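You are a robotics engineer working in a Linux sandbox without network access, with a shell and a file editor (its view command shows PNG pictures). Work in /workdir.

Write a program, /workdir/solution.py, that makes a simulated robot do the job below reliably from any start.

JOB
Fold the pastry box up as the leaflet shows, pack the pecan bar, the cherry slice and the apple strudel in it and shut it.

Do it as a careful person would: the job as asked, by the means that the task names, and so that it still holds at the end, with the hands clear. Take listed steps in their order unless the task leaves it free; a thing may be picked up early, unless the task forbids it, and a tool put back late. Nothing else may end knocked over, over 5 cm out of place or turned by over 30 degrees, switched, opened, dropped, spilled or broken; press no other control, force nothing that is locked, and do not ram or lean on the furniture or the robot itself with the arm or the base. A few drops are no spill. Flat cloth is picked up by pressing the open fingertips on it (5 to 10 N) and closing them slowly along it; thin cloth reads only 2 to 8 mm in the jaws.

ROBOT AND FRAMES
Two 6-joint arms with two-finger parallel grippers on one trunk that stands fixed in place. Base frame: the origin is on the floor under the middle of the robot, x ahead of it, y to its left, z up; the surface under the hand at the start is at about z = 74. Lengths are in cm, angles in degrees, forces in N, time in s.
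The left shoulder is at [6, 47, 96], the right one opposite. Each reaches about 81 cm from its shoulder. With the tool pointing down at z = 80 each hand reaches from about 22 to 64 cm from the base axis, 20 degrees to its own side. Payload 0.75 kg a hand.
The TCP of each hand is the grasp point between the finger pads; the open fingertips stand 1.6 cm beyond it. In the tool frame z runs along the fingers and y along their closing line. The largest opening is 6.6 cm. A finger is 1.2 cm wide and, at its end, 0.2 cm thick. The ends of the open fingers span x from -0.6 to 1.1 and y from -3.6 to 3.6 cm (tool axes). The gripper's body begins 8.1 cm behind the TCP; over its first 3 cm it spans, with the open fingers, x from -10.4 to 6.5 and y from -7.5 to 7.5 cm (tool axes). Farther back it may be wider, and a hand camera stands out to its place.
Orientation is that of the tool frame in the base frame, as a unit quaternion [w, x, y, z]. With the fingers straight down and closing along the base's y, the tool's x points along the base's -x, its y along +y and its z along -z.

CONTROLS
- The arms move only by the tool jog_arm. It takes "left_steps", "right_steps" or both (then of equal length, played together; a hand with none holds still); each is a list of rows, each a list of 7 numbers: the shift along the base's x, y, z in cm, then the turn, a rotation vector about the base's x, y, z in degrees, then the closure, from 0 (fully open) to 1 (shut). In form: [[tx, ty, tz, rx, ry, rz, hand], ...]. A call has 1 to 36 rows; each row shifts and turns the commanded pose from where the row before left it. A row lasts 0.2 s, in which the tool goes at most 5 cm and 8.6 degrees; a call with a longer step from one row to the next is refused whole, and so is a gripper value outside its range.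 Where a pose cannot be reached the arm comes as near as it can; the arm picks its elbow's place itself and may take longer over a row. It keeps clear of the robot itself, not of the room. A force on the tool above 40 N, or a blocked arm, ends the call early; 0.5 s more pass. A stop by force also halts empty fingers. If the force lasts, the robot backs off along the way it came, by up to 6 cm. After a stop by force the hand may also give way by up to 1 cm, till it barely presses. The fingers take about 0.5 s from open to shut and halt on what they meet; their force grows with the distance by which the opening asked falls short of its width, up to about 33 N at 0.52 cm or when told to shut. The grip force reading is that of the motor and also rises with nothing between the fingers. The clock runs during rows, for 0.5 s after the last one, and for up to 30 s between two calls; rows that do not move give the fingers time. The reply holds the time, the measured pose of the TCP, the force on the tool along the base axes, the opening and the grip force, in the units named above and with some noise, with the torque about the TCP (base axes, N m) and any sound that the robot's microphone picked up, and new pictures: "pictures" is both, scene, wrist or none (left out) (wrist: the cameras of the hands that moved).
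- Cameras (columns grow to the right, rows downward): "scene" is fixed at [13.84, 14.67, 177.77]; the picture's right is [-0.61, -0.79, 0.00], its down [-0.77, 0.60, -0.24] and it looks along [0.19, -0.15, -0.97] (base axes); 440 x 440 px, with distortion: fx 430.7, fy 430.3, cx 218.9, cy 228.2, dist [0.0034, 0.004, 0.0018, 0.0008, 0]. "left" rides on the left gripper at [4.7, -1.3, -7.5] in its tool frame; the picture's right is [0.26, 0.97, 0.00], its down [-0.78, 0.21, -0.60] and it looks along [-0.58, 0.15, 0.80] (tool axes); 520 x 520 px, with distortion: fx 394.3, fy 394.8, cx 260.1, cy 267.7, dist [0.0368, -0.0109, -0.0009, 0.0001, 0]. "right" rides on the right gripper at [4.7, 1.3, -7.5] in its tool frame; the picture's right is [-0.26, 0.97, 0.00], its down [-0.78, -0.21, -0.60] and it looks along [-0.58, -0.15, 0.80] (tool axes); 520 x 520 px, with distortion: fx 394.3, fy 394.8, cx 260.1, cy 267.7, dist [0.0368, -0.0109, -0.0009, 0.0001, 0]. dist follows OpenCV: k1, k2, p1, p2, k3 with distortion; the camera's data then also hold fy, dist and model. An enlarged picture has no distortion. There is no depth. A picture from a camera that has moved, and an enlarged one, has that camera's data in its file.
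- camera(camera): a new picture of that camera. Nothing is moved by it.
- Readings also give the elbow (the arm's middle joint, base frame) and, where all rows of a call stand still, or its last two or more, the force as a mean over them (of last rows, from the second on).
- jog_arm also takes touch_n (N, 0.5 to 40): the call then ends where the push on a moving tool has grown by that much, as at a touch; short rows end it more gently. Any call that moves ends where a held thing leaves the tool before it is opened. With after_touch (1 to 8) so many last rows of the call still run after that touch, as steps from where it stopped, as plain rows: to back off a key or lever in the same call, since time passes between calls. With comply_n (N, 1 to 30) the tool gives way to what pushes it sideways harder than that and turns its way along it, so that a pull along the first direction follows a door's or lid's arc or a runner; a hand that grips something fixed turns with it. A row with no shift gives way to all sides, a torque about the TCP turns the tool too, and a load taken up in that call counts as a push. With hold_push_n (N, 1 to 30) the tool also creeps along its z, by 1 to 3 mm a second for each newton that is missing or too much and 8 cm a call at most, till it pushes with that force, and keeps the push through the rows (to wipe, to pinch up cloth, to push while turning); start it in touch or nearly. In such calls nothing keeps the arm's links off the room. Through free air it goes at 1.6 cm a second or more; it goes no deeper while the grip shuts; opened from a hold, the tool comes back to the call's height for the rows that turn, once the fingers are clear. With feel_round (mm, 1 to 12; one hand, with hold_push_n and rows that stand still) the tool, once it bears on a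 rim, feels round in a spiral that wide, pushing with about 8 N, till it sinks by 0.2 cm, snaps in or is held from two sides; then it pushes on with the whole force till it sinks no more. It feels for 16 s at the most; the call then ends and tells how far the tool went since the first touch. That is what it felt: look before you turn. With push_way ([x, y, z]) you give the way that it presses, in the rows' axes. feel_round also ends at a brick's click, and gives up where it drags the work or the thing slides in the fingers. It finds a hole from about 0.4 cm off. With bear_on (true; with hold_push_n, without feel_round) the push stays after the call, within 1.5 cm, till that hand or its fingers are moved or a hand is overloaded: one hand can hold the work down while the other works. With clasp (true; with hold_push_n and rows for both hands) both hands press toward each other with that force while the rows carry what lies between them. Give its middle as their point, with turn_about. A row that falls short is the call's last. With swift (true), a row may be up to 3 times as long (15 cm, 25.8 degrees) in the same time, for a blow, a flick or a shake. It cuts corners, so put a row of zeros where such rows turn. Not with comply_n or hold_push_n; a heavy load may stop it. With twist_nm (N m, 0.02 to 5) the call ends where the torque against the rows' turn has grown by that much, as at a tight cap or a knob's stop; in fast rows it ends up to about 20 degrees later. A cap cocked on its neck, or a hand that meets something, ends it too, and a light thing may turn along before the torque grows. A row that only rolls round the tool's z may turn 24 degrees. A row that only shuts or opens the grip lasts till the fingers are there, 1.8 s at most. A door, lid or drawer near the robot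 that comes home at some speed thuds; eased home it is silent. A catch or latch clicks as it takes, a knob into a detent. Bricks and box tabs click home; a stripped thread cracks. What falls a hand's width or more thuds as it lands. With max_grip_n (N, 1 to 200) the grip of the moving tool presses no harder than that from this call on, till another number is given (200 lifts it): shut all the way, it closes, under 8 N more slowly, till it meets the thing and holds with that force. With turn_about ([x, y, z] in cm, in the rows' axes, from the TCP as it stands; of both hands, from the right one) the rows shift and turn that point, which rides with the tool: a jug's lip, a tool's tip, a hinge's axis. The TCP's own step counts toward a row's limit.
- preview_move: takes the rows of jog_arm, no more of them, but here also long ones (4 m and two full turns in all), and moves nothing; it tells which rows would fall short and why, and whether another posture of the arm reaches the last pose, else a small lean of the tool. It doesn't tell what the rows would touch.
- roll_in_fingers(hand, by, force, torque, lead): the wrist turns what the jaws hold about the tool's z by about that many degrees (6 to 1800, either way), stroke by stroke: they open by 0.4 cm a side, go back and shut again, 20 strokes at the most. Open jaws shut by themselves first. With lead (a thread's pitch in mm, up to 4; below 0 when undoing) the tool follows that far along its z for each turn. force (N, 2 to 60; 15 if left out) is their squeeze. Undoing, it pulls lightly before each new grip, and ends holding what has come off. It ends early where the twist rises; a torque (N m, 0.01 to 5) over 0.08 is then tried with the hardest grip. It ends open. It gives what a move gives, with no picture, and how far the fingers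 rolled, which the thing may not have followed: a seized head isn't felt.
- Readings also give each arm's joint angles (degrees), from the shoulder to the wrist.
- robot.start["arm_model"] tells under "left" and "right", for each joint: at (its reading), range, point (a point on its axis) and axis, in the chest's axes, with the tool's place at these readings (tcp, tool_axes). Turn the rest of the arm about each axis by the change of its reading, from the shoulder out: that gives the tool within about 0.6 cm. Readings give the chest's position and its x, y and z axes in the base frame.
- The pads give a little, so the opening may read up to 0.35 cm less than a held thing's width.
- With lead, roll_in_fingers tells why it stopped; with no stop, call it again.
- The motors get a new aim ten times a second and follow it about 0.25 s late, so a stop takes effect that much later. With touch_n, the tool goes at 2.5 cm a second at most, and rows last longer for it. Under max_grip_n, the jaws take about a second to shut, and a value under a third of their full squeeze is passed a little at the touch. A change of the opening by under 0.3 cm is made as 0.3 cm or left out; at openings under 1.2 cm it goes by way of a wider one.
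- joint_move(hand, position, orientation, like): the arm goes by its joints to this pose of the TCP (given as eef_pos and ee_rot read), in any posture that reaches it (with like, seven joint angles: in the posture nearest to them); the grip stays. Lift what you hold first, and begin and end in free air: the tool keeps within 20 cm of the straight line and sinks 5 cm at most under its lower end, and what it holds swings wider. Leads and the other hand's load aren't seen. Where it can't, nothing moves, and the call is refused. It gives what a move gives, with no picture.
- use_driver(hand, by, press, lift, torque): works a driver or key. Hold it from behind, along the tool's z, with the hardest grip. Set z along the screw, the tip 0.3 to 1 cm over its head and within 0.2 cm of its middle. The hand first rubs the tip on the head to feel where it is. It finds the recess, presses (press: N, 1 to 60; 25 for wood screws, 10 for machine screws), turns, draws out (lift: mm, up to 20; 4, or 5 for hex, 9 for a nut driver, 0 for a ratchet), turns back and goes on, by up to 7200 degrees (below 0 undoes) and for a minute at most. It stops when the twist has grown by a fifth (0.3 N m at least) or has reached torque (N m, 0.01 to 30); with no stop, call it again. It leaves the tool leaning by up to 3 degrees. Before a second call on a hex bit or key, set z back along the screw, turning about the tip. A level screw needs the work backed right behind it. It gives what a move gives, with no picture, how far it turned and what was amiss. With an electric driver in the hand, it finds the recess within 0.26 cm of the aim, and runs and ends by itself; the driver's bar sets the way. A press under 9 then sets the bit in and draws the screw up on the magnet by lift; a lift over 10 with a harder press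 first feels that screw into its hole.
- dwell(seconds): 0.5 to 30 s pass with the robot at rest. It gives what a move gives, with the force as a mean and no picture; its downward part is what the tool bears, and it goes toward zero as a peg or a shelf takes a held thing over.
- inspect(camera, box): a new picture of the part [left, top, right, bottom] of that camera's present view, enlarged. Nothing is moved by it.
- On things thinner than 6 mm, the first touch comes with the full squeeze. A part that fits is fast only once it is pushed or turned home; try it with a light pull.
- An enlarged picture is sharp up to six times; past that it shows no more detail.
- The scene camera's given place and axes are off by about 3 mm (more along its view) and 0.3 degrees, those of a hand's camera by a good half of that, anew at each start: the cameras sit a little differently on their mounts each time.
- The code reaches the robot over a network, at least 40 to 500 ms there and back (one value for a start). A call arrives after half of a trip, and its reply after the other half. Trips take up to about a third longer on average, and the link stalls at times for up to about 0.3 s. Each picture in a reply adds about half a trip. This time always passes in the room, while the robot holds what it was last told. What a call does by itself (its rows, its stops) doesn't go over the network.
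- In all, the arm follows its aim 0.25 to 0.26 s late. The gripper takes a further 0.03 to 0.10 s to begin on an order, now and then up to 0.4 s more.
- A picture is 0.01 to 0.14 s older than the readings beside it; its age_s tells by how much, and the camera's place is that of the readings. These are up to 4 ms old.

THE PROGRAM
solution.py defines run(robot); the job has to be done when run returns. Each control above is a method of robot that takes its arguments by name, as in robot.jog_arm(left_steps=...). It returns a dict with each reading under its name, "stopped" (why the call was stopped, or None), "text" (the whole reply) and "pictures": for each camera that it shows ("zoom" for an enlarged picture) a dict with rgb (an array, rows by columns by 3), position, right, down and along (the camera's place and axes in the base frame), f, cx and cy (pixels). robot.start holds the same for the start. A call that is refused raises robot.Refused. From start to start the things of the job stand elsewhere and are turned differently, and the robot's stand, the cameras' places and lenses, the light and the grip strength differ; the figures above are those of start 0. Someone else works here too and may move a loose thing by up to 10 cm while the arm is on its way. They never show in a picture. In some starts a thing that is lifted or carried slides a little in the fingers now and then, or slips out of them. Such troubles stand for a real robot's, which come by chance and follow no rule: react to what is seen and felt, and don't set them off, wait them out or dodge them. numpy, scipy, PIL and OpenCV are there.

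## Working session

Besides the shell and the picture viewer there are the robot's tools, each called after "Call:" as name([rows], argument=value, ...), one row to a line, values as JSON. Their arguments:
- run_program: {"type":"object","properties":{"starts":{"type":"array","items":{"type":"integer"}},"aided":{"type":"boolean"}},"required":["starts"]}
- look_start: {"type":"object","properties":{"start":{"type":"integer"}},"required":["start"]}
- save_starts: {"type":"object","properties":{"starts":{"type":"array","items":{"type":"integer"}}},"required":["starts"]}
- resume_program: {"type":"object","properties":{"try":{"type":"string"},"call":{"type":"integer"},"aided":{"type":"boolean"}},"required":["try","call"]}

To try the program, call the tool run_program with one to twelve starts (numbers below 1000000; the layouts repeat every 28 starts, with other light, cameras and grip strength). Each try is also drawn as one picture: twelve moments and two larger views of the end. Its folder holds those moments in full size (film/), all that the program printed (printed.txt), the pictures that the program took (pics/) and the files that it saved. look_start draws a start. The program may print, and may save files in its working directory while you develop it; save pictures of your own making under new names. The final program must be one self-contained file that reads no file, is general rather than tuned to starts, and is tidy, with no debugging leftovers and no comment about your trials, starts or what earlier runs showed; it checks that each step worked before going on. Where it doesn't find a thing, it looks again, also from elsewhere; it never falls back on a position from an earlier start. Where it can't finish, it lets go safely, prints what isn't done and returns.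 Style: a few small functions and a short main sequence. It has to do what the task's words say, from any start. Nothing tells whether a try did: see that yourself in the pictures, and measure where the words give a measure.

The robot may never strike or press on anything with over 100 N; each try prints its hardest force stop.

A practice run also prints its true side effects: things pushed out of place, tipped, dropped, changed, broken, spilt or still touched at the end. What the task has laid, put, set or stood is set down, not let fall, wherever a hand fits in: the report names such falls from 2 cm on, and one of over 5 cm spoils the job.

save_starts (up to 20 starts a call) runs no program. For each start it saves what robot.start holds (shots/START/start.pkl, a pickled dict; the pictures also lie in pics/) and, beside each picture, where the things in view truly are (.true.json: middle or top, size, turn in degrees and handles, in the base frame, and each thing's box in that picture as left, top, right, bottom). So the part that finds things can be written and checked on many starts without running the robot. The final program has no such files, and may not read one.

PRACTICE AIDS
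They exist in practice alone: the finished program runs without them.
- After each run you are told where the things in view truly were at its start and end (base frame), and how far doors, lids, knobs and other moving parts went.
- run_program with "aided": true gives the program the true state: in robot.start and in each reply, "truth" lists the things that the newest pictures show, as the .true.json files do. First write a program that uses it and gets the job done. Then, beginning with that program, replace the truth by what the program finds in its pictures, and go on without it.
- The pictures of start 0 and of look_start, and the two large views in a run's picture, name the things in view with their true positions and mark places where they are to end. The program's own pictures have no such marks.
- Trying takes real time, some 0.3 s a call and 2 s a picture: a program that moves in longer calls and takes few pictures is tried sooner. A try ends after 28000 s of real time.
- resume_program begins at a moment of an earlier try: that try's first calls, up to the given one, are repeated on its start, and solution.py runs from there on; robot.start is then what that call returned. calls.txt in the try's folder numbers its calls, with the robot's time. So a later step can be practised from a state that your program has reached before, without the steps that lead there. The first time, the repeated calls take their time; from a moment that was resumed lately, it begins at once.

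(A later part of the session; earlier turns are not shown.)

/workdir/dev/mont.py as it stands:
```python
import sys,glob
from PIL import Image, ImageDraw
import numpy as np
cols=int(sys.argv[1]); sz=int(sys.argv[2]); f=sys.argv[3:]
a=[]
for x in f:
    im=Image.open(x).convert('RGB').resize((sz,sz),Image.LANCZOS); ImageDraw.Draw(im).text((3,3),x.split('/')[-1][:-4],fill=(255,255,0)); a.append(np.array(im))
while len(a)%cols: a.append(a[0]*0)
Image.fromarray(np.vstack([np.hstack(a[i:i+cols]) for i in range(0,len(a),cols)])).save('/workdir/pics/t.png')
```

View /workdir/runs/101_start115/film.png

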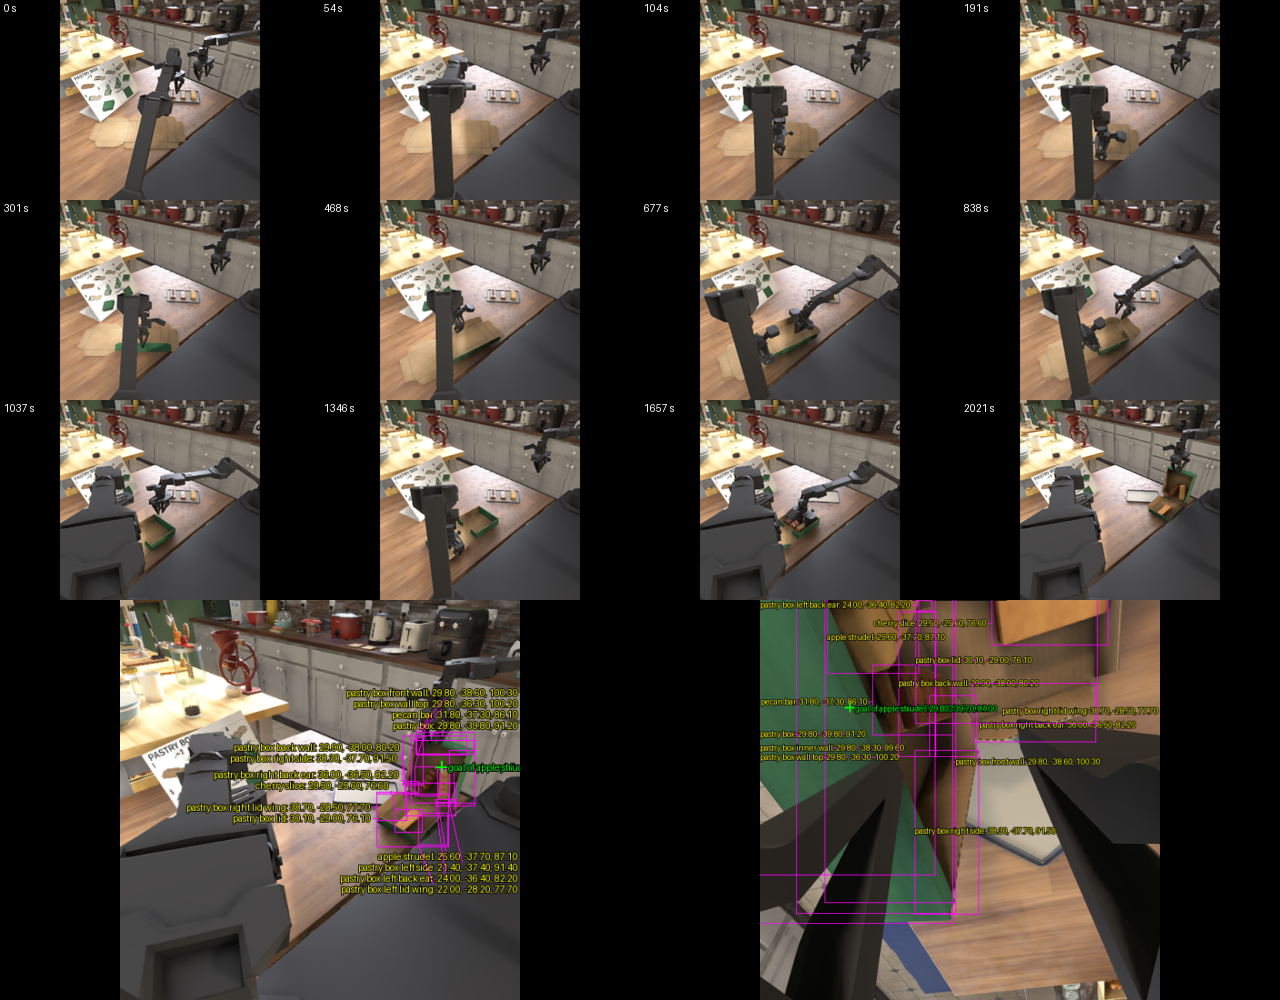

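View /workdir/runs/101_start117/film.png

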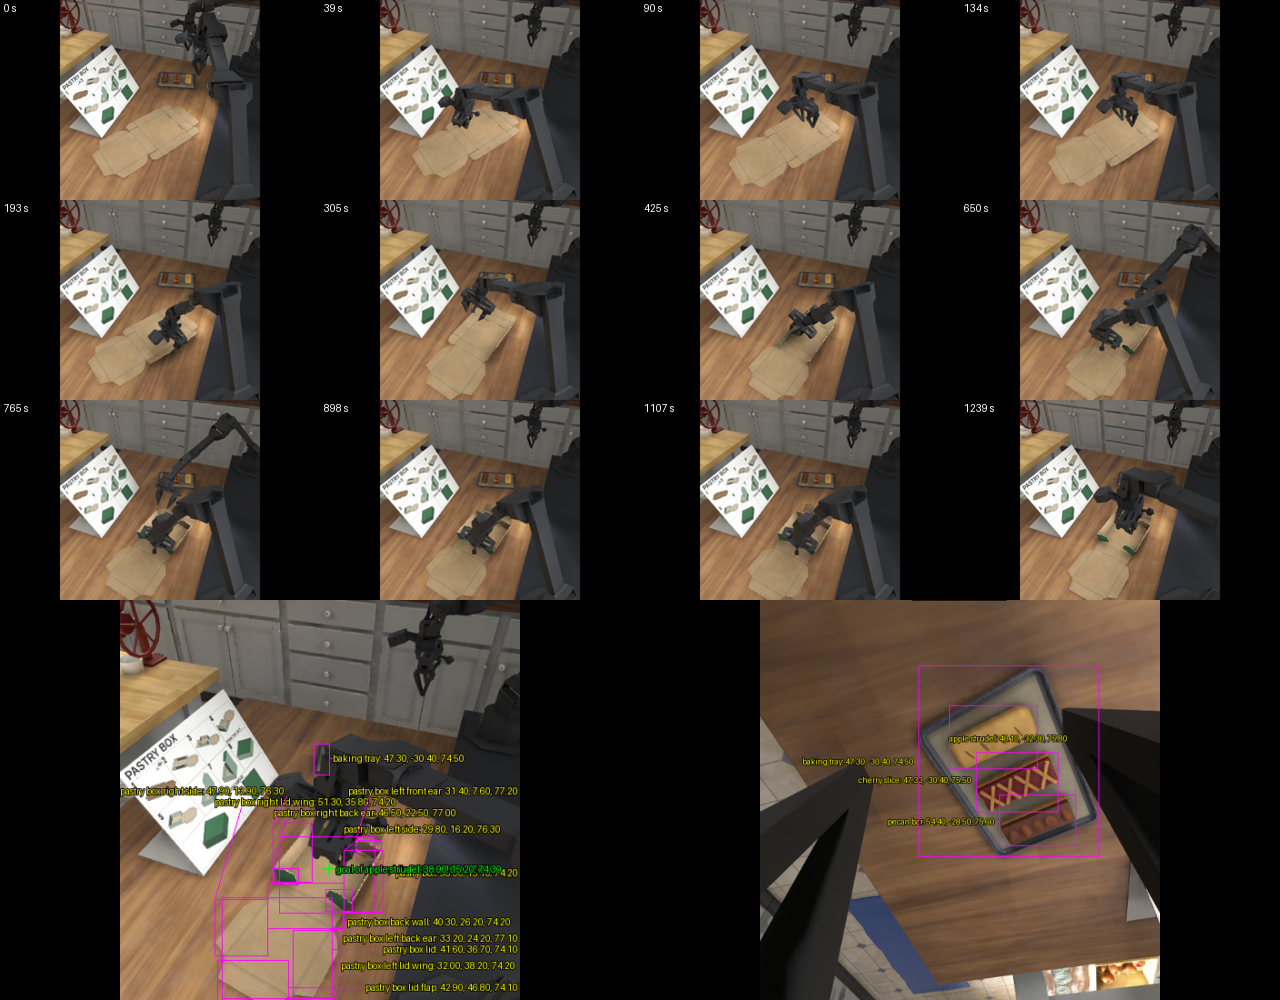

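```bash
cd /workdir; ls runs/101_start115 | head; ls runs/101_start115/pics | tail -n 30; wc -l runs/101_start115/calls.txt; tail -n 130 runs/101_start115/calls.txt | cut -c1-170; cat dev/b.sh dev/mall.py dev/m2.py dev/resume.py dev/src/90_dev.py
```

```text
calls.txt
film
film.png
pics
printed.txt
solution.py
893_right.json
893_right.png
899_right.json
899_right.png
909_right.json
909_right.png
911_right.json
911_right.png
913_right.json
913_right.png
915_right.json
915_right.png
923_right.json
923_right.png
936_right.json
936_right.png
939_left.json
939_left.png
942_right.json
942_right.png
950_left.json
950_left.png
985_left.json
985_left.png
989_right.json
989_right.png
993_left.json
993_left.png
996_right.json
996_right.png
991 runs/101_start115/calls.txt
862 1655.7 s jog_arm
863 1656.9 s jog_arm
864 1658.7 s jog_arm
865 1659.7 s jog_arm
866 1661.7 s jog_arm
867 1662.7 s jog_arm
868 1664.9 s jog_arm
869 1666.5 s jog_arm
870 1666.8 s camera
871 1670.5 s jog_arm
872 1673.4 s jog_arm
873 1673.6 s camera
874 1678.7 s jog_arm
875 1681.7 s jog_arm
876 1682.0 s camera
877 1689.1 s jog_arm
878 1694.3 s jog_arm
879 1696.0 s jog_arm
880 1697.0 s jog_arm
881 1698.4 s jog_arm
882 1700.1 s jog_arm
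883 1702.7 s jog_arm
884 1703.0 s camera
885 1711.5 s jog_arm
886 1713.7 s jog_arm
887 1716.5 s jog_arm
888 1718.7 s jog_arm
889 1719.6 s jog_arm
890 1720.7 s jog_arm
891 1724.5 s jog_arm
892 1731.3 s jog_arm
893 1733.0 s jog_arm
894 1734.0 s jog_arm
895 1735.3 s jog_arm
896 1743.3 s jog_arm
897 1744.5 s jog_arm
898 1746.5 s jog_arm
899 1754.5 s jog_arm
900 1757.5 s jog_arm
901 1761.5 s jog_arm
902 1762.9 s jog_arm
903 1763.8 s jog_arm
904 1764.8 s jog_arm
905 1765.8 s jog_arm
906 1766.9 s jog_arm
907 1768.4 s jog_arm
908 1770.0 s jog_arm
909 1771.8 s jog_arm
910 1772.8 s joint_move
911 1779.0 s jog_arm
912 1780.8 s jog_arm
913 1782.2 s jog_arm
914 1784.0 s jog_arm
915 1785.1 s jog_arm
916 1789.9 s jog_arm
917 1793.0 s jog_arm
918 1793.4 s camera
919 1798.6 s jog_arm
920 1801.6 s jog_arm
921 1803.2 s jog_arm
922 1803.5 s camera
923 1808.8 s jog_arm
924 1809.8 s jog_arm
925 1813.0 s jog_arm
926 1813.3 s camera
927 1818.5 s jog_arm
928 1821.6 s jog_arm
929 1821.8 s camera
930 1829.0 s jog_arm
931 1834.2 s jog_arm
932 1836.2 s jog_arm
933 1837.6 s jog_arm
934 1839.4 s jog_arm
935 1841.9 s jog_arm
936 1842.2 s camera
937 1850.4 s jog_arm
938 1852.0 s jog_arm
939 1853.0 s jog_arm
940 1861.0 s jog_arm
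941 1864.0 s jog_arm
942 1868.1 s jog_arm
943 1869.5 s jog_arm
944 1870.5 s jog_arm
945 1871.7 s jog_arm
946 1872.7 s jog_arm
947 1873.9 s jog_arm
948 1875.9 s jog_arm
949 1878.1 s jog_arm
950 1880.5 s jog_arm
951 1882.2 s jog_arm
952 1884.5 s jog_arm
953 1886.3 s jog_arm
954 1887.8 s jog_arm
955 1890.6 s jog_arm
956 1892.0 s jog_arm
957 1894.8 s jog_arm
958 1899.4 s jog_arm
959 1905.6 s jog_arm
960 1907.4 s jog_arm
961 1907.7 s camera
962 1911.0 s jog_arm
963 1911.2 s camera
964 1924.9 s jog_arm
965 1925.2 s camera
966 1940.4 s jog_arm
967 1940.7 s camera
968 1953.8 s jog_arm
969 1955.1 s jog_arm
970 1956.9 s jog_arm
971 1960.4 s jog_arm
972 1961.4 s jog_arm
973 1963.1 s jog_arm
974 1965.1 s jog_arm
975 1966.3 s jog_arm
976 1969.5 s jog_arm
977 1969.8 s camera
978 1972.5 s jog_arm
979 1972.8 s camera
980 1984.2 s jog_arm
981 1984.5 s camera
982 1997.2 s jog_arm
983 1997.5 s camera
984 2008.5 s jog_arm
985 2009.9 s jog_arm
986 2011.8 s jog_arm
987 2015.2 s jog_arm
988 2016.2 s jog_arm
989 2017.8 s jog_arm
990 2019.7 s jog_arm
991 2020.8 s jog_arm
#!/bin/bash
# b.sh main.py [run checkpoint]: dev build
cd /workdir/dev; cat src/[1-7]*.py src/90_dev.py $1 > /workdir/solution.py
if [ -n "$2" ]; then python3 - "$2" "$3" >> /workdir/solution.py <<'P'
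import sys,glob,base64,pickle
k=sys.argv[2]
f=sorted(glob.glob(f'/workdir/runs/{sys.argv[1]}*/'+('snaps.pkl' if k.isdigit() else f'ck_{k}.pkl')),key=len)[0]; b=open(f,'rb').read()
if k.isdigit(): b=pickle.loads(b)[int(k)]
print(f'RESUME={base64.b64encode(b)!r}'); print(f.split('/')[-2],'call',pickle.loads(b)['calls'],file=sys.stderr)
P
fi
python3 -m py_compile /workdir/solution.py
def main(cell):
    cell.verbose=1
    for i,(step,_,creases) in enumerate(STEPS):
        if i<getattr(cell,'stage',0): continue
        trouble=attempt(cell,step,creases)
        if trouble: log('==== GAVE UP',trouble); break
        cell.stage=i+1; cell.mark(step.__name__)
    cell.call('dwell',seconds=10); cell.call('camera',camera='scene')
def main(cell):
    cell.verbose=1
    i=cell.stage; step,_,creases=STEPS[i]
    try: step(cell)
    except Trouble as e: log('==== TROUBLE',e,traceback.format_exc()[-500:])
    cell.mark(step.__name__)
RESUME={'left': ([36.627923850299645, 0.8800000000000001, 75.29975631225022], [[0.0, 0.9998476951563913, -0.01745240643728351], [1.0, 0.0, 0.0], [0.0, -0.01745240643728351, -0.9998476951563913]]), 'right': ([40.3, -39.73, 105.71], [[-0.9998700085794339, -0.002015866952781117, -0.01599694420168269], [-0.001983869064641734, 0.9999960002639827, -0.002015866952781117], [0.016000943937700116, -0.001983869064641734, -0.9998700085794339]])}
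OFFSET=4
TN={'front':'front wall','top':'wall top','inner':'inner wall','back':'back wall','lid':'lid','flap':'lid flap','left':'left side','right':'right side','left wing':'left lid wing','right wing':'right lid wing'}
SHORT={n:''.join(w[0] for w in n.split()).upper() if ' ' in n else n for n in NAMES}
def take_truth(s):
    for t in s.reply.get('truth') or []: s.truth[t['name'].replace('pastry box ','')]=t
def true_angles(s): return {n:s.truth[TN.get(n,n)]['now'] for n in CREASES if TN.get(n,n) in s.truth}
LAST={}
def moved(t,every):
    now=np.array([*t['centre'][:2],t['yaw']/3])
    if not every and np.abs(now-LAST.get('@',0)).max()<0.45: return ''
    LAST['@']=now; return f" @{t['centre'][0]},{t['centre'][1]},{t['yaw']:.0f}"
def state(s,every=False):
    try: return state0(s,every)
    finally: LAST.update(true_angles(s))
def state0(s,every):
    t=s.truth.get('pastry box')
    return (' '.join(f'{SHORT[n]}={a:.1f}' for n,a in true_angles(s).items() if abs(a)>2.5 and (every or abs(a-LAST.get(n,0))>0.25))+moved(t,every)+(f" z{t['centre'][2]} tilt{t['tilt']}" if t['tilt'] or t['centre'][2]>74.25 else '')) if t else ''
def trace(s,arm,force=False):
    r=s.reply; extra=[l[:160] for l in r['text'].split('\n') if not any(l.startswith(k) for k in ('stops so','time_s','left_','right_','chest','left joints','right joints','pictures','truth'))]
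    if s.verbose or force or extra or r['stopped']:
        (p,R),(p0,R0)=arm.pose(),arm.goal(); B=s.box.R
        v=lambda a,n:','.join(f'{x:.{n}f}' for x in a)
        log(f"{s.calls}{arm.hand[0]}",v(B.T@(p+R@fingertip()-s.box.p),1),'e'+v(B.T@(p-p0),1),'F'+v(B.T@arm.read('contact_force'),0),*(['M'+v(B.T@arm.read('torque'),1),'r'+v(B.T@rvec(R@R0.T),1)] if s.verbose>1 else []),f"w{arm.read('opening'):.2f}/{arm.read('grip_force'):.0f}",NOTE.pop() if NOTE else '',state(s),(r['stopped'] or '')[:90],*extra)
NOTE=[]
def compare(s,tag):
    ta=true_angles(s); t=s.truth.get('pastry box'); yaw=atand(s.box.R[1,0],s.box.R[0,0])
    log(f'{s.calls:3d}  ',tag,('err '+str(np.array([*(s.box.p[:2]-t['centre'][:2]),yaw-t['yaw']]).round(1))) if t else f'box {s.box.p[:2]} {yaw:.1f}',' '.join(f"{SHORT[n]}={a:.0f}±{s.spread(n):.0f}"+(f'({ta[n]:.0f})' if n in ta else '') for n,a in s.box.angles.items() if n!='base' and (s.spread(n)>1.5 or abs(a-ta.get(n,0))>1.5)))
def overlay(v,box,col=(0,0,255)):
    im=v.rgb.copy(); uv=v.linearised(box,box.p)[0]
    for (x,y) in uv: cv2.circle(im,(int(x*4+.5),int(y*4+.5)),4,col,-1,cv2.LINE_AA,2)
    return im
def shot(s,view,box,quality):
    n=len(s.shots); s.shots.append(s.calls)
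    cv2.imwrite(f'fit_{s.calls:04d}.jpg',overlay(view,box)[...,::-1])
def snapshot(s):
    d={k:v for k,v in s.__dict__.items() if k not in('robot','reply','left','right','box')}
    d['box']=(s.box.p,s.box.R,s.box.angles)
    for h in('left','right'): d[h]={k:v for k,v in getattr(s,h).__dict__.items() if k!='cell'}
    return d
def mark(s,name):
    log(f'==== {name} call {s.calls} t={s.reply["time_s"]}',state(s,True)); pickle.dump(snapshot(s),open(f'ck_{name}.pkl','wb'))
SNAPS={}
REPLIES={}
def snap(s):
    SNAPS[s.calls]=pickle.dumps(snapshot(s))
    REPLIES[s.calls]={**{k:v for k,v in s.reply.items() if k not in ('pictures','text','arm_model')},'sent':{h:getattr(s,h).sent for h in ('left','right')}}
def restore(s,d):
    s.box=Box(*d.pop('box'))
    for h in('left','right'): getattr(s,h).__dict__.update(d.pop(h))
    s.__dict__.update(d); s.take_truth()
def zoom(s,P=None,half=14):
    p=s.reply['pictures'].get('scene') if 0 else getattr(s,'scene_cam',None)
    if p is None:
        p=s.call('camera',camera='scene')['pictures']['scene']; p=s.scene_cam={k:v for k,v in p.items() if k!='rgb'}
    P=s.at(0,0,2) if P is None else P
    Q=(P-p['position'])@np.column_stack([p['right'],p['down'],p['along']]); u=p['f']*Q[:2]/Q[2]+[p['cx'],p['cy']]
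    w=half*p['f']/Q[2]; u=np.clip(u,w,440-w)
    r=s.call('inspect',camera='scene',box=[int(x) for x in (u[0]-w,u[1]-w,u[0]+w,u[1]+w)])
    cv2.imwrite(f'fit_{s.calls:04d}.jpg',r['pictures']['zoom']['rgb'][...,::-1])
for f in (snap,take_truth,trace,compare,shot,mark,zoom): setattr(Cell,f.__name__,f)
class HOOK:
    cell=None
    def pastry(name,view,middle,yaw):
        t=HOOK.cell.truth.get(name); im=view.rgb.copy()
        cv2.polylines(im,[np.int32(view.pixels(middle+np.array([(1.95,5,0),(1.95,-5,0),(-1.95,-5,0),(-1.95,5,0)])@Rz(yaw).T))],True,(0,0,255))
        cv2.imwrite(f'fit_{HOOK.cell.calls:04d}.jpg',im[...,::-1])
        return t and f"err {(middle-t['centre'])[:2].round(1)} {(yaw-t['yaw']+90)%180-90:.0f} z{t['centre'][2]} tilt{t['tilt']}"
def run(robot):
    cell=HOOK.cell=Cell(robot)
    if 'RESUME' in globals():
        import base64; restore(cell,pickle.loads(base64.b64decode(RESUME)))
    try: main(cell)
    except Exception: log(traceback.format_exc()[-900:])
    pickle.dump(SNAPS,open('snaps.pkl','wb')); pickle.dump(REPLIES,open('replies.pkl','wb'))
    log('==== end call',cell.calls,'t',cell.reply['time_s'],state(cell,True))
def Rx(a): return rv([a,0,0])
```

```bash
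cd /workdir/runs/101_start115/pics; ls *.png | tail -n 24 | tr '\n' ' '; python3 /workdir/dev/mont.py 4 320 $(ls *.png | tail -n 20 | head -n 16); cd ../../101_start117/pics; ls *.png | tail -n 30 | tr '\n' ' '; tail -n 150 ../calls.txt | awk '{printf "%s:%s:%s ", $1,$2,substr($4,1,1)}'
```

```text
834_left.png 858_left.png 862_right.png 864_right.png 866_right.png 869_right.png 876_right.png 889_right.png 891_right.png 893_right.png 899_right.png 909_right.png 911_right.png 913_right.png 915_right.png 923_right.png 936_right.png 939_left.png 942_right.png 950_left.png 985_left.png 989_right.png 993_left.png 996_right.png 251_left.png 253_left.png 281_left.png 283_left.png 311_left.png 313_left.png 344_left.png 357_left.png 359_left.png 370_left.png 386_left.png 403_left.png 419_right.png 435_right.png 451_right.png 465_right.png 481_right.png 495_right.png 508_left.png 511_right.png 523_right.png 535_right.png 548_right.png 561_right.png 573_left.png 576_right.png 588_right.png 602_right.png 616_right.png 629_right.png 430:862.6:j 431:864.3:j 432:866.3:j 433:867.4:j 434:868.4:j 435:869.6:j 436:871.2:j 437:877.1:j 438:880.1:j 439:881.3:j 440:886.7:j 441:888.7:j 442:889.0:c 443:890.8:j 444:892.2:j 445:894.0:j 446:898.0:j 447:900.1:j 448:901.6:j 449:903.5:j 450:904.9:j 451:912.6:j 452:915.2:j 453:917.6:j 454:917.9:c 455:921.5:j 456:924.7:j 457:925.1:c 458:929.3:j 459:937.2:j 460:938.3:j 461:943.0:j 462:944.9:j 463:946.0:j 464:947.4:j 465:948.4:j 466:950.5:j 467:953.5:j 468:953.9:c 469:959.4:j 470:960.6:j 471:962.2:j 472:964.4:j 473:965.7:j 474:967.4:j 475:973.7:j 476:976.7:j 477:977.9:j 478:983.3:j 479:985.0:j 480:985.3:c 481:991.6:j 482:992.9:j 483:994.4:j 484:996.6:j 485:998.0:j 486:999.6:j 487:1006.0:j 488:1009.0:j 489:1010.2:j 490:1015.6:j 491:1017.6:j 492:1017.9:c 493:1024.1:j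 494:1025.3:j 495:1026.9:j 496:1029.1:j 497:1030.3:j 498:1032.0:j 499:1038.0:j 500:1041.0:j 501:1042.2:j 502:1047.7:j 503:1049.7:j 504:1050.0:c 505:1051.7:j 506:1053.1:j 507:1055.1:j 508:1059.1:j 509:1061.1:j 510:1062.9:j 511:1064.7:j 512:1066.1:j 513:1073.5:j 514:1076.1:j 515:1078.3:j 516:1078.6:c 517:1082.1:j 518:1085.5:j 519:1085.8:c 520:1090.1:j 521:1098.2:j 522:1099.3:j 523:1100.3:j 524:1104.7:j 525:1106.6:j 526:1108.0:j 527:1109.1:j 528:1111.1:j 529:1114.2:j 530:1114.5:c 531:1119.8:j 532:1121.0:j 533:1122.6:j 534:1124.6:j 535:1125.6:j 536:1126.7:j 537:1127.9:j 538:1129.9:j 539:1135.7:j 540:1138.7:j 541:1139.9:j 542:1145.4:j 543:1147.9:j 544:1148.2:c 545:1154.3:j 546:1155.9:j 547:1157.5:j 548:1159.8:j 549:1160.8:j 550:1162.2:j 551:1163.9:j 552:1169.7:j 553:1172.7:j 554:1174.0:j 555:1179.2:j 556:1181.2:j 557:1181.5:c 558:1187.7:j 559:1189.0:j 560:1190.4:j 561:1192.4:j 562:1193.5:j 563:1194.7:j 564:1196.3:j 565:1202.4:j 566:1205.5:j 567:1206.7:j 568:1212.1:j 569:1214.0:j 570:1214.4:c 571:1216.1:j 572:1217.5:j 573:1219.3:j 574:1223.4:j 575:1225.5:j 576:1227.5:j 577:1229.4:j 578:1230.8:j 579:1238.6:j 
```

View /workdir/pics/t.png

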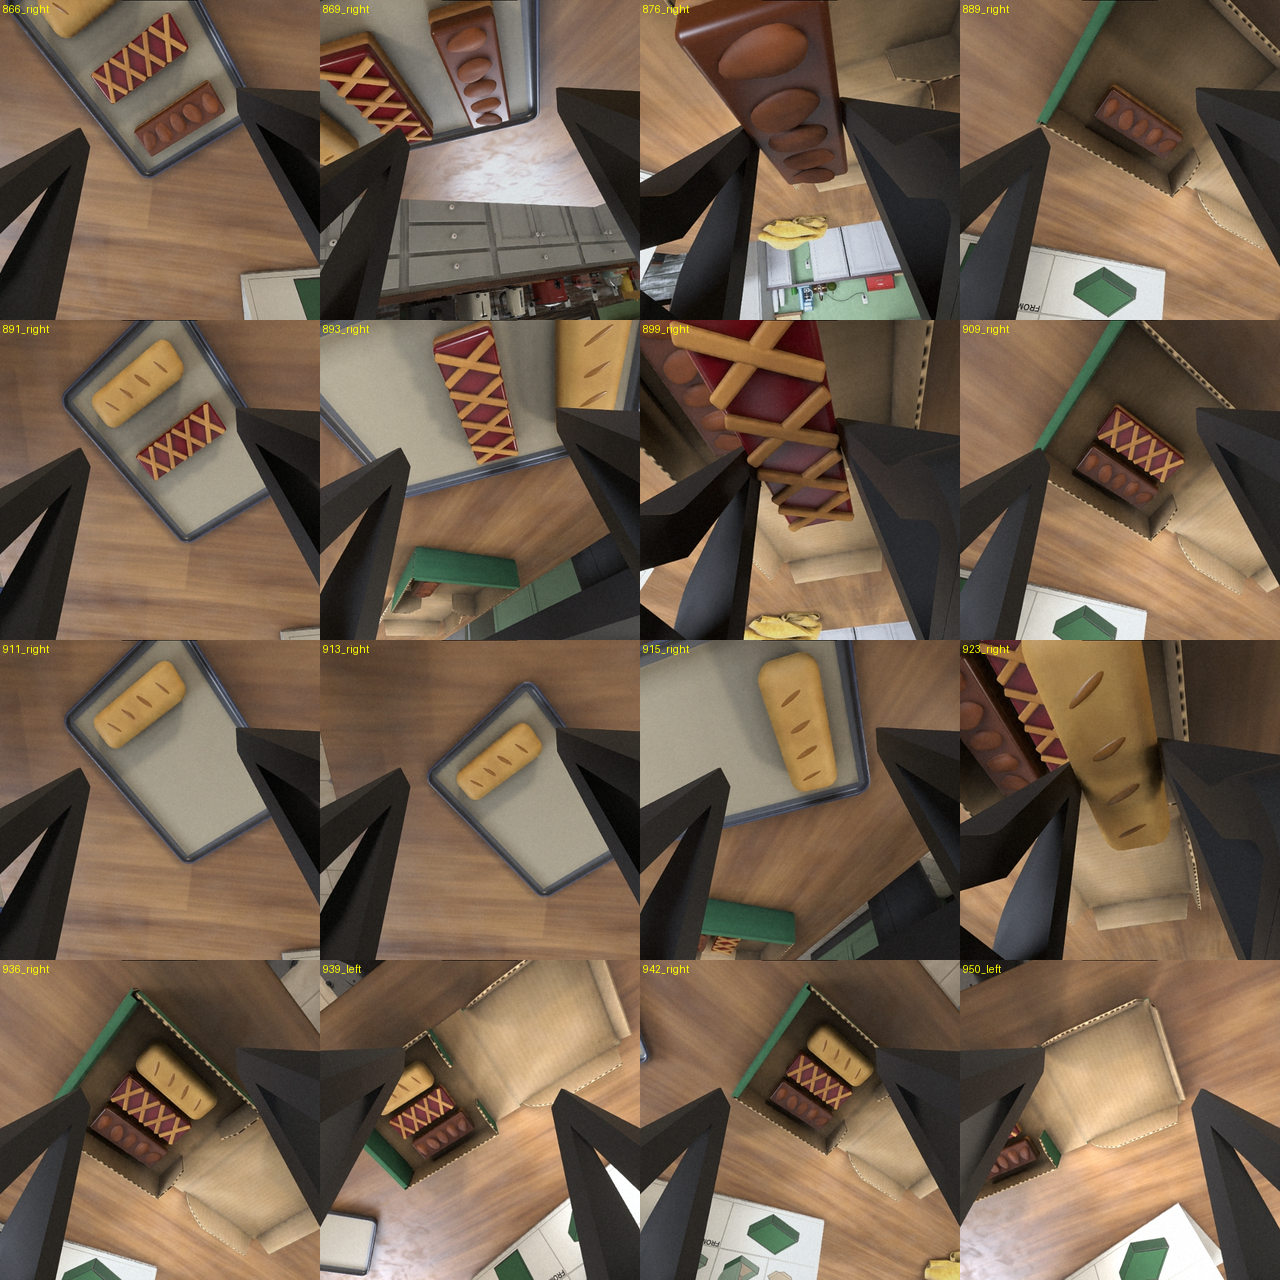

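```bash
cd /workdir/runs/101_start115/pics; ls *.png | sort -n | tail -n 14 | tr '\n' ' '; python3 /workdir/dev/mont.py 4 320 $(ls *.png | sort -n | tail -n 12)
```

```text
950_left.png 985_left.png 989_right.png 993_left.png 996_right.png 1004_left.png 1029_left.png 1031_left.png 1033_left.png 1036_left.png 1046_left.png 1048_left.png 1050_left.png 1052_left.png 
```

View /workdir/pics/t.png

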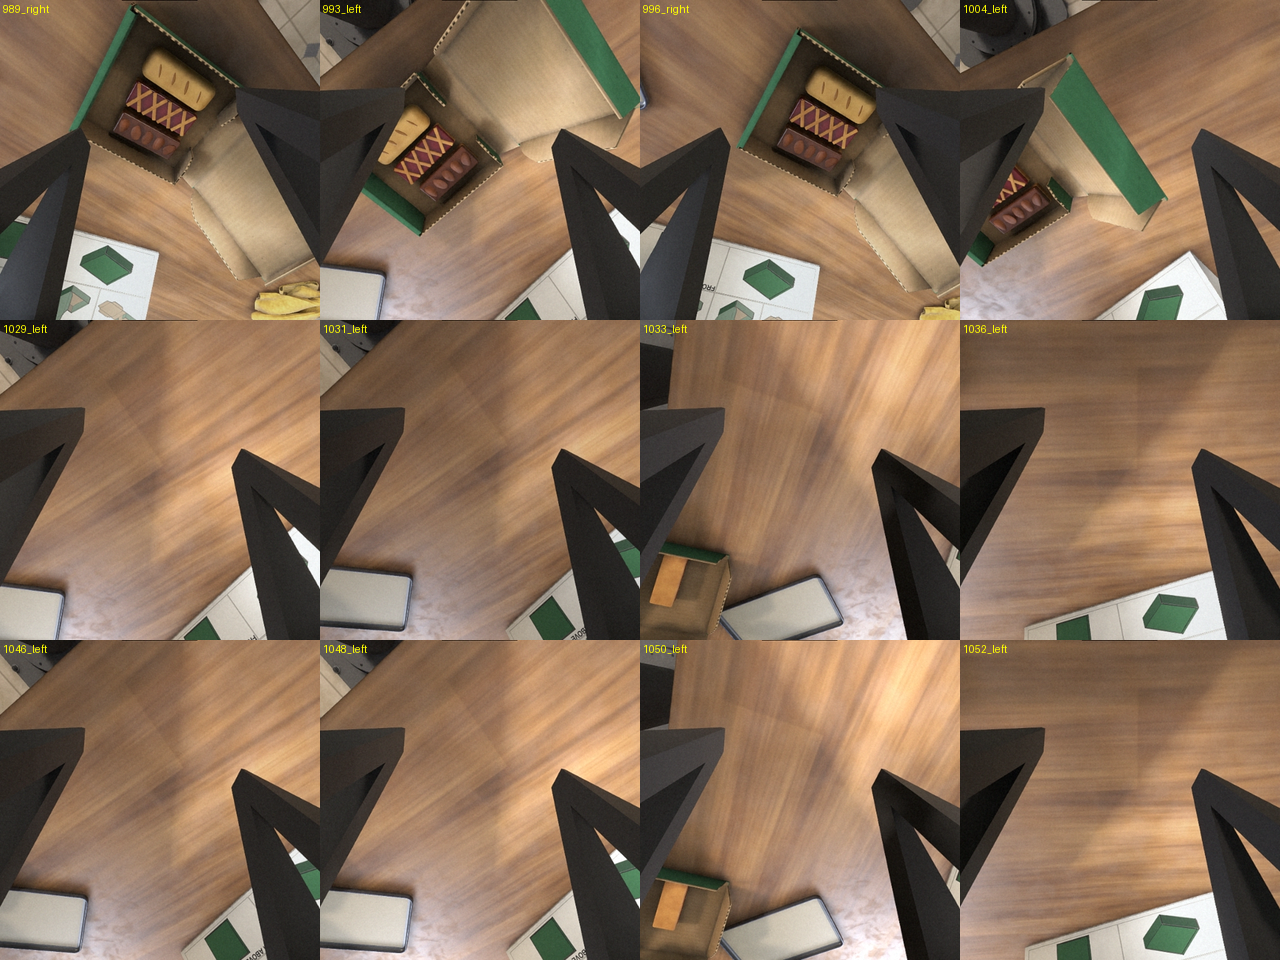

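```bash
cd /workdir/dev; ./b.sh mall.py; cat s.sh lk.sh l.sh; grep -n '#dev' src/*.py | cut -c1-220
```

```text
#!/bin/bash
# s.sh n [pattern]: summary of the last n runs
for d in $(ls -d /workdir/runs/* | tail -${1:-1}); do echo "## $(basename $d) $(grep -c FAILED $d/log.txt) failed looks"; grep -E "${2:-====|Trouble|Error}" $d/log.txt | cut -c1-${W:-200} | sed 's/==== //' | tail -n ${N:-12}; done
#!/bin/bash
# lk.sh run from: the looks of a run from a mark on, in short
awk "/==== $2/,/${3:-XXXX}/" /workdir/runs/$1/log.txt | grep -vE '^ *[0-9]+[lr] ' | grep -E "look|expect|felt|spot" | sed -E 's/\[[-0-9, ]*\] step \[[^]]*\]//; s/(top|inner)=[-0-9]+±[0-9]+\([0-9]+\) ?//g; s/look[0-9]+ //' | cut -c1-130 | paste -sd' ' | sed 's/   expect/\nexp/g; s/  */ /g'
#!/bin/bash
# l.sh [cols size n]: log and fit pictures of the last run (or of R=glob)
d=$(ls -d /workdir/runs/${R:-*} | tail -1); echo $d; cut -c1-${W:-210} $d/log.txt | tail -n ${N:-150}; tail -5 $d/printed.txt
f=$(ls $d/fit_*.jpg 2>/dev/null| tail -n ${3:-8}); [ -n "$f" ] && python3 /workdir/dev/mont.py ${1:-4} ${2:-340} $f; true
src/10_geo.py:13:import pickle, time, traceback  #dev
src/10_geo.py:14:np.set_printoptions(precision=2, suppress=True, linewidth=200)  #dev
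src/10_geo.py:15:LOG = open('log.txt', 'w')  #dev
src/10_geo.py:16:def log(*a): print(*a, file=LOG, flush=True)  #dev
src/20_vis.py:291:    view.scores = [round(f[0]) for f in found]  #dev
src/25_pastry.py:52:    log('   spot', name, round(float(score), 2), middle[:2], yaw, HOOK.pastry(name, view, middle, yaw))  #dev
src/30_arm.py:90:            self.cell.trace(self)  #dev
src/30_arm.py:104:        log('   room', reply['text'][:150])  #dev
src/30_arm.py:188:        self.calls, self.truth, self.verbose, self.shots = 0, {}, 0, []  #dev
src/30_arm.py:189:        self.take_truth()  #dev
src/30_arm.py:202:        self.calls += 1; self.take_truth(); self.snap()  #dev
src/30_arm.py:242:        self.shot(view, box.stepped(step, p), quality)  #dev
src/30_arm.py:244:            log('   look FAILED', round(quality, 2), view.scores)  #dev
src/30_arm.py:254:        self.compare(f'look{len(self.shots) - 1} q={quality:.2f} {round(_)} {view.scores} step {step[:6].round(1)}')  #dev
src/50_crease.py:108:            NOTE.append(f'a{tilt:.0f} ask{asked:.1f} goal{goal:.1f}')  #dev
src/50_crease.py:145:        log('   expect', name, round(angle))  #dev
src/60_walls.py:32:    log('felt', name, arm.read('opening'))  #dev
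src/60_walls.py:162:    log('   gaps', np.round(gaps, 1))  #dev
src/60_walls.py:198:            cell.mark('clicked')  #dev
src/75_lid.py:93:        cell.mark('raised')  #dev
src/78_main.py:51:        cell.mark('lifted')  #dev
src/78_main.py:55:    cell.mark('placed')  #dev
src/78_main.py:136:            log('==== TROUBLE', cell.calls, error, traceback.format_exc()[-500:].replace('\n', '|'))  #dev
```

Call:
run_program(starts=[115,117,113], aided=true)

```text
start 115: the program ran to its end; ended at 1771 s after 887 calls; force stops 0; side effects: none; picture: runs/102_start115/film.png
truly, at the start (base frame, cm): pastry box middle [40.9, 9.1, 74.1], turned -43.0 degrees; pecan bar middle [57.4, -26.8, 75.6], turned -139.0 degrees; pastry box inside top [41.0, 9.2, 74.3], turned -43.0 degrees; cherry slice middle [51.9, -31.7, 75.5], turned -139.0 degrees; apple strudel middle [46.3, -36.6, 75.8], turned -141.0 degrees; pastry box front wall middle [33.3, 1.0, 74.1], turned to -0.0 degrees (shut 90.0, open 0.0); pastry box wall top middle [31.5, -0.9, 74.1], turned to -0.0 degrees (shut 90.0, open 0.0); pastry box inner wall middle [29.7, -2.8, 74.1], turned to -0.0 degrees (shut 90.0, open 0.0); pastry box right front ear middle [40.8, -6.5, 74.1], turned to -0.0 degrees (shut 90.0, open 0.0); pastry box left front ear middle [25.3, 8.1, 74.1], turned to -0.0 degrees (shut 90.0, open 0.0); pastry box right side middle [48.7, 1.8, 74.1], turned to 0.0 degrees (shut 90.0, open 0.0); pastry box left side middle [33.2, 16.4, 74.1], turned to 0.0 degrees (shut 90.0, open 0.0); baking tray middle [51.9, -31.7, 74.5], turned -138.0 degrees; pastry box back wall middle [48.6, 17.2, 74.1], turned to -0.0 degrees (shut 90.0, open 0.0); pastry box right back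 ear middle [56.3, 9.9, 74.1], turned to 0.0 degrees (shut 90.0, open 0.0); pastry box left back ear middle [40.8, 24.5, 74.1], turned to 0.0 degrees (shut 90.0, open 0.0)
truly, at the end (base frame, cm): pastry box inside top [41.9, 1.4, 74.3], turned -1.0 degrees; baking tray middle [51.9, -31.7, 74.5], turned -138.0 degrees; pastry box wall top middle [41.8, -7.4, 78.7], turned to 89.5 degrees (shut 90.0, open 0.0); pastry box back wall middle [42.0, 10.1, 76.4], turned to 90.6 degrees (shut 90.0, open 0.0); pastry box front wall middle [41.8, -7.7, 76.4], turned to 89.4 degrees (shut 90.0, open 0.0); pastry box inner wall middle [41.8, -7.0, 76.4], turned to 89.6 degrees (shut 90.0, open 0.0); pastry box lid flap middle [41.8, -6.5, 76.2], turned to 93.6 degrees (shut 90.0, open 0.0); pastry box left lid wing middle [33.9, 1.5, 76.6], turned to 87.6 degrees (shut 90.0, open 0.0); pastry box left side middle [33.5, 1.3, 76.4], turned to 89.5 degrees (shut 90.0, open 0.0); pastry box lid middle [41.9, 1.7, 78.3], turned to 91.6 degrees (shut 90.0, open 0.0)
truly, parts that move: pastry box front wall turns from 90 (shut) to 0 (open) degrees: -0 at the start, -0.2 to 94.2 on the way, 89.4 at the end; pastry box wall top turns from 90 (shut) to 0 (open) degrees: -0 at the start, -0 to 90.5 on the way, 89.5 at the end; pastry box inner wall turns from 90 (shut) to 0 (open) degrees: -0 at the start, -0 to 127.4 on the way, 89.6 at the end; pastry box right front ear turns from 90 (shut) to 0 (open) degrees: -0 at the start, -1.3 to 172 on the way, 89.6 at the end; pastry box left front ear turns from 90 (shut) to 0 (open) degrees: -0 at the start, -1.2 to 172 on the way, 89.6 at the end; pastry box right side turns from 90 (shut) to 0 (open) degrees: 0 at the start, 0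 to 133.3 on the way, 89.5 at the end; pastry box left side turns from 90 (shut) to 0 (open) degrees: 0 at the start, 0 to 134.8 on the way, 89.5 at the end; pastry box back wall turns from 90 (shut) to 0 (open) degrees: -0 at the start, -1.4 to 91.2 on the way, 90.6 at the end

start 117: the program ran to its end; ended at 1727 s after 848 calls; force stops 0; side effects: none; picture: runs/102_start117/film.png
truly, at the start (base frame, cm): pastry box middle [41.4, 11.9, 74.1], turned -32.0 degrees; pecan bar middle [54.4, -28.5, 75.6], turned -166.0 degrees; pastry box inside top [41.5, 12.0, 74.3], turned -32.0 degrees; cherry slice middle [47.3, -30.4, 75.5], turned -166.0 degrees; apple strudel middle [40.1, -32.3, 75.8], turned -168.0 degrees; baking tray middle [47.3, -30.4, 74.5], turned -165.0 degrees; pastry box inner wall middle [32.8, -2.0, 74.1], turned to -0.0 degrees (shut 90.0, open 0.0); pastry box wall top middle [34.2, 0.2, 74.1], turned to -0.0 degrees (shut 90.0, open 0.0); pastry box front wall middle [35.5, 2.4, 74.1], turned to -0.0 degrees (shut 90.0, open 0.0); pastry box left front ear middle [26.3, 7.8, 74.1], turned to -0.0 degrees (shut 90.0, open 0.0); pastry box right front ear middle [44.5, -3.4, 74.1], turned to -0.0 degrees (shut 90.0, open 0.0); pastry box left side middle [32.3, 17.5, 74.1], turned to 0.0 degrees (shut 90.0, open 0.0); pastry box right side middle [50.5, 6.3, 74.1], turned to 0.0 degrees (shut 90.0, open 0.0); pastry box back wall middle [47.3, 21.4, 74.1], turned to -0.0 degrees (shut 90.0, open 0.0); pastry box left back ear middle [38.2, 26.9, 74.1], turned to 0.0 degrees (shut 90.0, open 0.0); pastry box right back ear middle [56.3, 15.8, 74.1], turned to 0.0 degrees (shut 90.0, open 0.0)
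truly, at the end (base frame, cm): pastry box middle [40.7, 2.8, 74.1], turned -5.0 degrees; pastry box inside top [40.7, 3.0, 74.3], turned -5.0 degrees; baking tray middle [47.3, -30.4, 74.5], turned -165.0 degrees; pastry box left back ear middle [35.5, 11.5, 76.4], turned to 98.9 degrees (shut 90.0, open 0.0); pastry box back wall middle [41.4, 11.7, 76.4], turned to 90.8 degrees (shut 90.0, open 0.0); pastry box wall top middle [39.9, -5.7, 78.7], turned to 85.1 degrees (shut 90.0, open 0.0); pastry box front wall middle [39.9, -6.1, 76.4], turned to 89.4 degrees (shut 90.0, open 0.0); pastry box inner wall middle [40.0, -5.3, 76.5], turned to 93.9 degrees (shut 90.0, open 0.0); pastry box left lid wing middle [32.7, 3.7, 76.6], turned to 87.6 degrees (shut 90.0, open 0.0); pastry box left side middle [32.3, 3.6, 76.4], turned to 89.7 degrees (shut 90.0, open 0.0); pastry box lid middle [40.7, 3.3, 78.3], turned to 91.4 degrees (shut 90.0, open 0.0); pastry box right lid wing middle [48.7, 2.4, 76.6], turned to 87.6 degrees (shut 90.0, open 0.0)
truly, parts that move: pastry box inner wall turns from 90 (shut) to 0 (open) degrees: -0 at the start, -0 to 130.9 on the way, 93.9 at the end; pastry box wall top turns from 90 (shut) to 0 (open) degrees: -0 at the start, -0 to 87 on the way, 85.1 at the end; pastry box front wall turns from 90 (shut) to 0 (open) degrees: -0 at the start, -0.1 to 90.7 on the way, 89.4 at the end; pastry box left front ear turns from 90 (shut) to 0 (open) degrees: -0 at the start, -1.7 to 172 on the way, 89.6 at the end; pastry box right front ear turns from 90 (shut) to 0 (open) degrees: -0 at the start, -0.1 to 172 on the way, 89.6 at the end; pastry box left side turns from 90 (shut) to 0 (open) degrees: 0 at the start, 0 to 135.2 on the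 way, 89.7 at the end; pastry box right side turns from 90 (shut) to 0 (open) degrees: 0 at the start, 0 to 134.1 on the way, 89.7 at the end; pastry box back wall turns from 90 (shut) to 0 (open) degrees: -0 at the start, -1.5 to 91.3 on the way, 90.8 at the end

start 113: the program ran to its end; ended at 2079 s after 1032 calls; force stops 0; side effects: none; picture: runs/102_start113/film.png
truly, at the start (base frame, cm): pastry box middle [47.7, 18.9, 74.1], turned 6.0 degrees; pecan bar middle [64.5, -15.1, 75.6], turned -179.0 degrees; pastry box inside top [47.7, 19.1, 74.3], turned 6.0 degrees; cherry slice middle [57.1, -15.3, 75.5], turned -179.0 degrees; apple strudel middle [49.7, -15.6, 75.8], turned 179.0 degrees; pastry box left side middle [37.1, 17.8, 74.1], turned to 0.0 degrees (shut 90.0, open 0.0); pastry box left front ear middle [38.3, 6.4, 74.1], turned to -0.0 degrees (shut 90.0, open 0.0); pastry box front wall middle [48.9, 7.8, 74.1], turned to -0.0 degrees (shut 90.0, open 0.0); pastry box wall top middle [49.1, 5.2, 74.1], turned to -0.0 degrees (shut 90.0, open 0.0); pastry box left back ear middle [36.0, 28.8, 74.1], turned to 0.0 degrees (shut 90.0, open 0.0); pastry box inner wall middle [49.4, 2.7, 74.1], turned to -0.0 degrees (shut 90.0, open 0.0); pastry box back wall middle [46.5, 30.0, 74.1], turned to -0.0 degrees (shut 90.0, open 0.0); pastry box right front ear middle [59.5, 8.7, 74.1], turned to -0.0 degrees (shut 90.0, open 0.0); pastry box right side middle [58.3, 20.0, 74.1], turned to 0.0 degrees (shut 90.0, open 0.0); pastry box left lid wing middle [35.7, 39.9, 74.1], turned to 0.0 degrees (shut 90.0, open 0.0); pastry box right back ear middle [57.1, 31.1, 74.1], turned to 0.0 degrees (shut 90.0, open 0.0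)
truly, at the end (base frame, cm): pastry box middle [36.6, 5.2, 74.1], turned -15.0 degrees; pastry box inside top [36.7, 5.4, 74.3], turned -15.0 degrees; pastry box back wall middle [38.9, 13.8, 76.4], turned to 90.9 degrees (shut 90.0, open 0.0); pastry box left lid wing middle [28.9, 7.5, 76.6], turned to 87.6 degrees (shut 90.0, open 0.0); pastry box left side middle [28.5, 7.4, 76.4], turned to 89.7 degrees (shut 90.0, open 0.0); pastry box lid middle [36.8, 5.6, 78.3], turned to 91.4 degrees (shut 90.0, open 0.0); pastry box wall top middle [34.5, -3.1, 78.7], turned to 86.5 degrees (shut 90.0, open 0.0); pastry box front wall middle [34.4, -3.4, 76.4], turned to 89.4 degrees (shut 90.0, open 0.0); pastry box inner wall middle [34.5, -2.7, 76.5], turned to 92.6 degrees (shut 90.0, open 0.0); pastry box right lid wing middle [44.5, 3.4, 76.6], turned to 87.6 degrees (shut 90.0, open 0.0); pastry box right side middle [44.8, 3.1, 76.4], turned to 89.7 degrees (shut 90.0, open 0.0); baking tray middle [57.1, -15.3, 74.5], turned -178.0 degrees
truly, parts that move: pastry box left side turns from 90 (shut) to 0 (open) degrees: 0 at the start, 0 to 136.3 on the way, 89.7 at the end; pastry box left front ear turns from 90 (shut) to 0 (open) degrees: -0 at the start, -3.4 to 172 on the way, 89.6 at the end; pastry box front wall turns from 90 (shut) to 0 (open) degrees: -0 at the start, -0.1 to 92.7 on the way, 89.4 at the end; pastry box wall top turns from 90 (shut) to 0 (open) degrees: -0 at the start, -0 to 88 on the way, 86.5 at the end; pastry box left back ear turns from 90 (shut) to 0 (open) degrees: 0 at the start, -3.4 to 172 on the way, 99.8 at the end; pastry box inner wall turns from 90 (shut) to 0 (open) degrees: -0 at the start, -0 to 122.1 on the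 way, 92.6 at the end; pastry box back wall turns from 90 (shut) to 0 (open) degrees: -0 at the start, -1.6 to 91 on the way, 90.9 at the end; pastry box right front ear turns from 90 (shut) to 0 (open) degrees: -0 at the start, -3.6 to 172 on the way, 89.6 at the end
```

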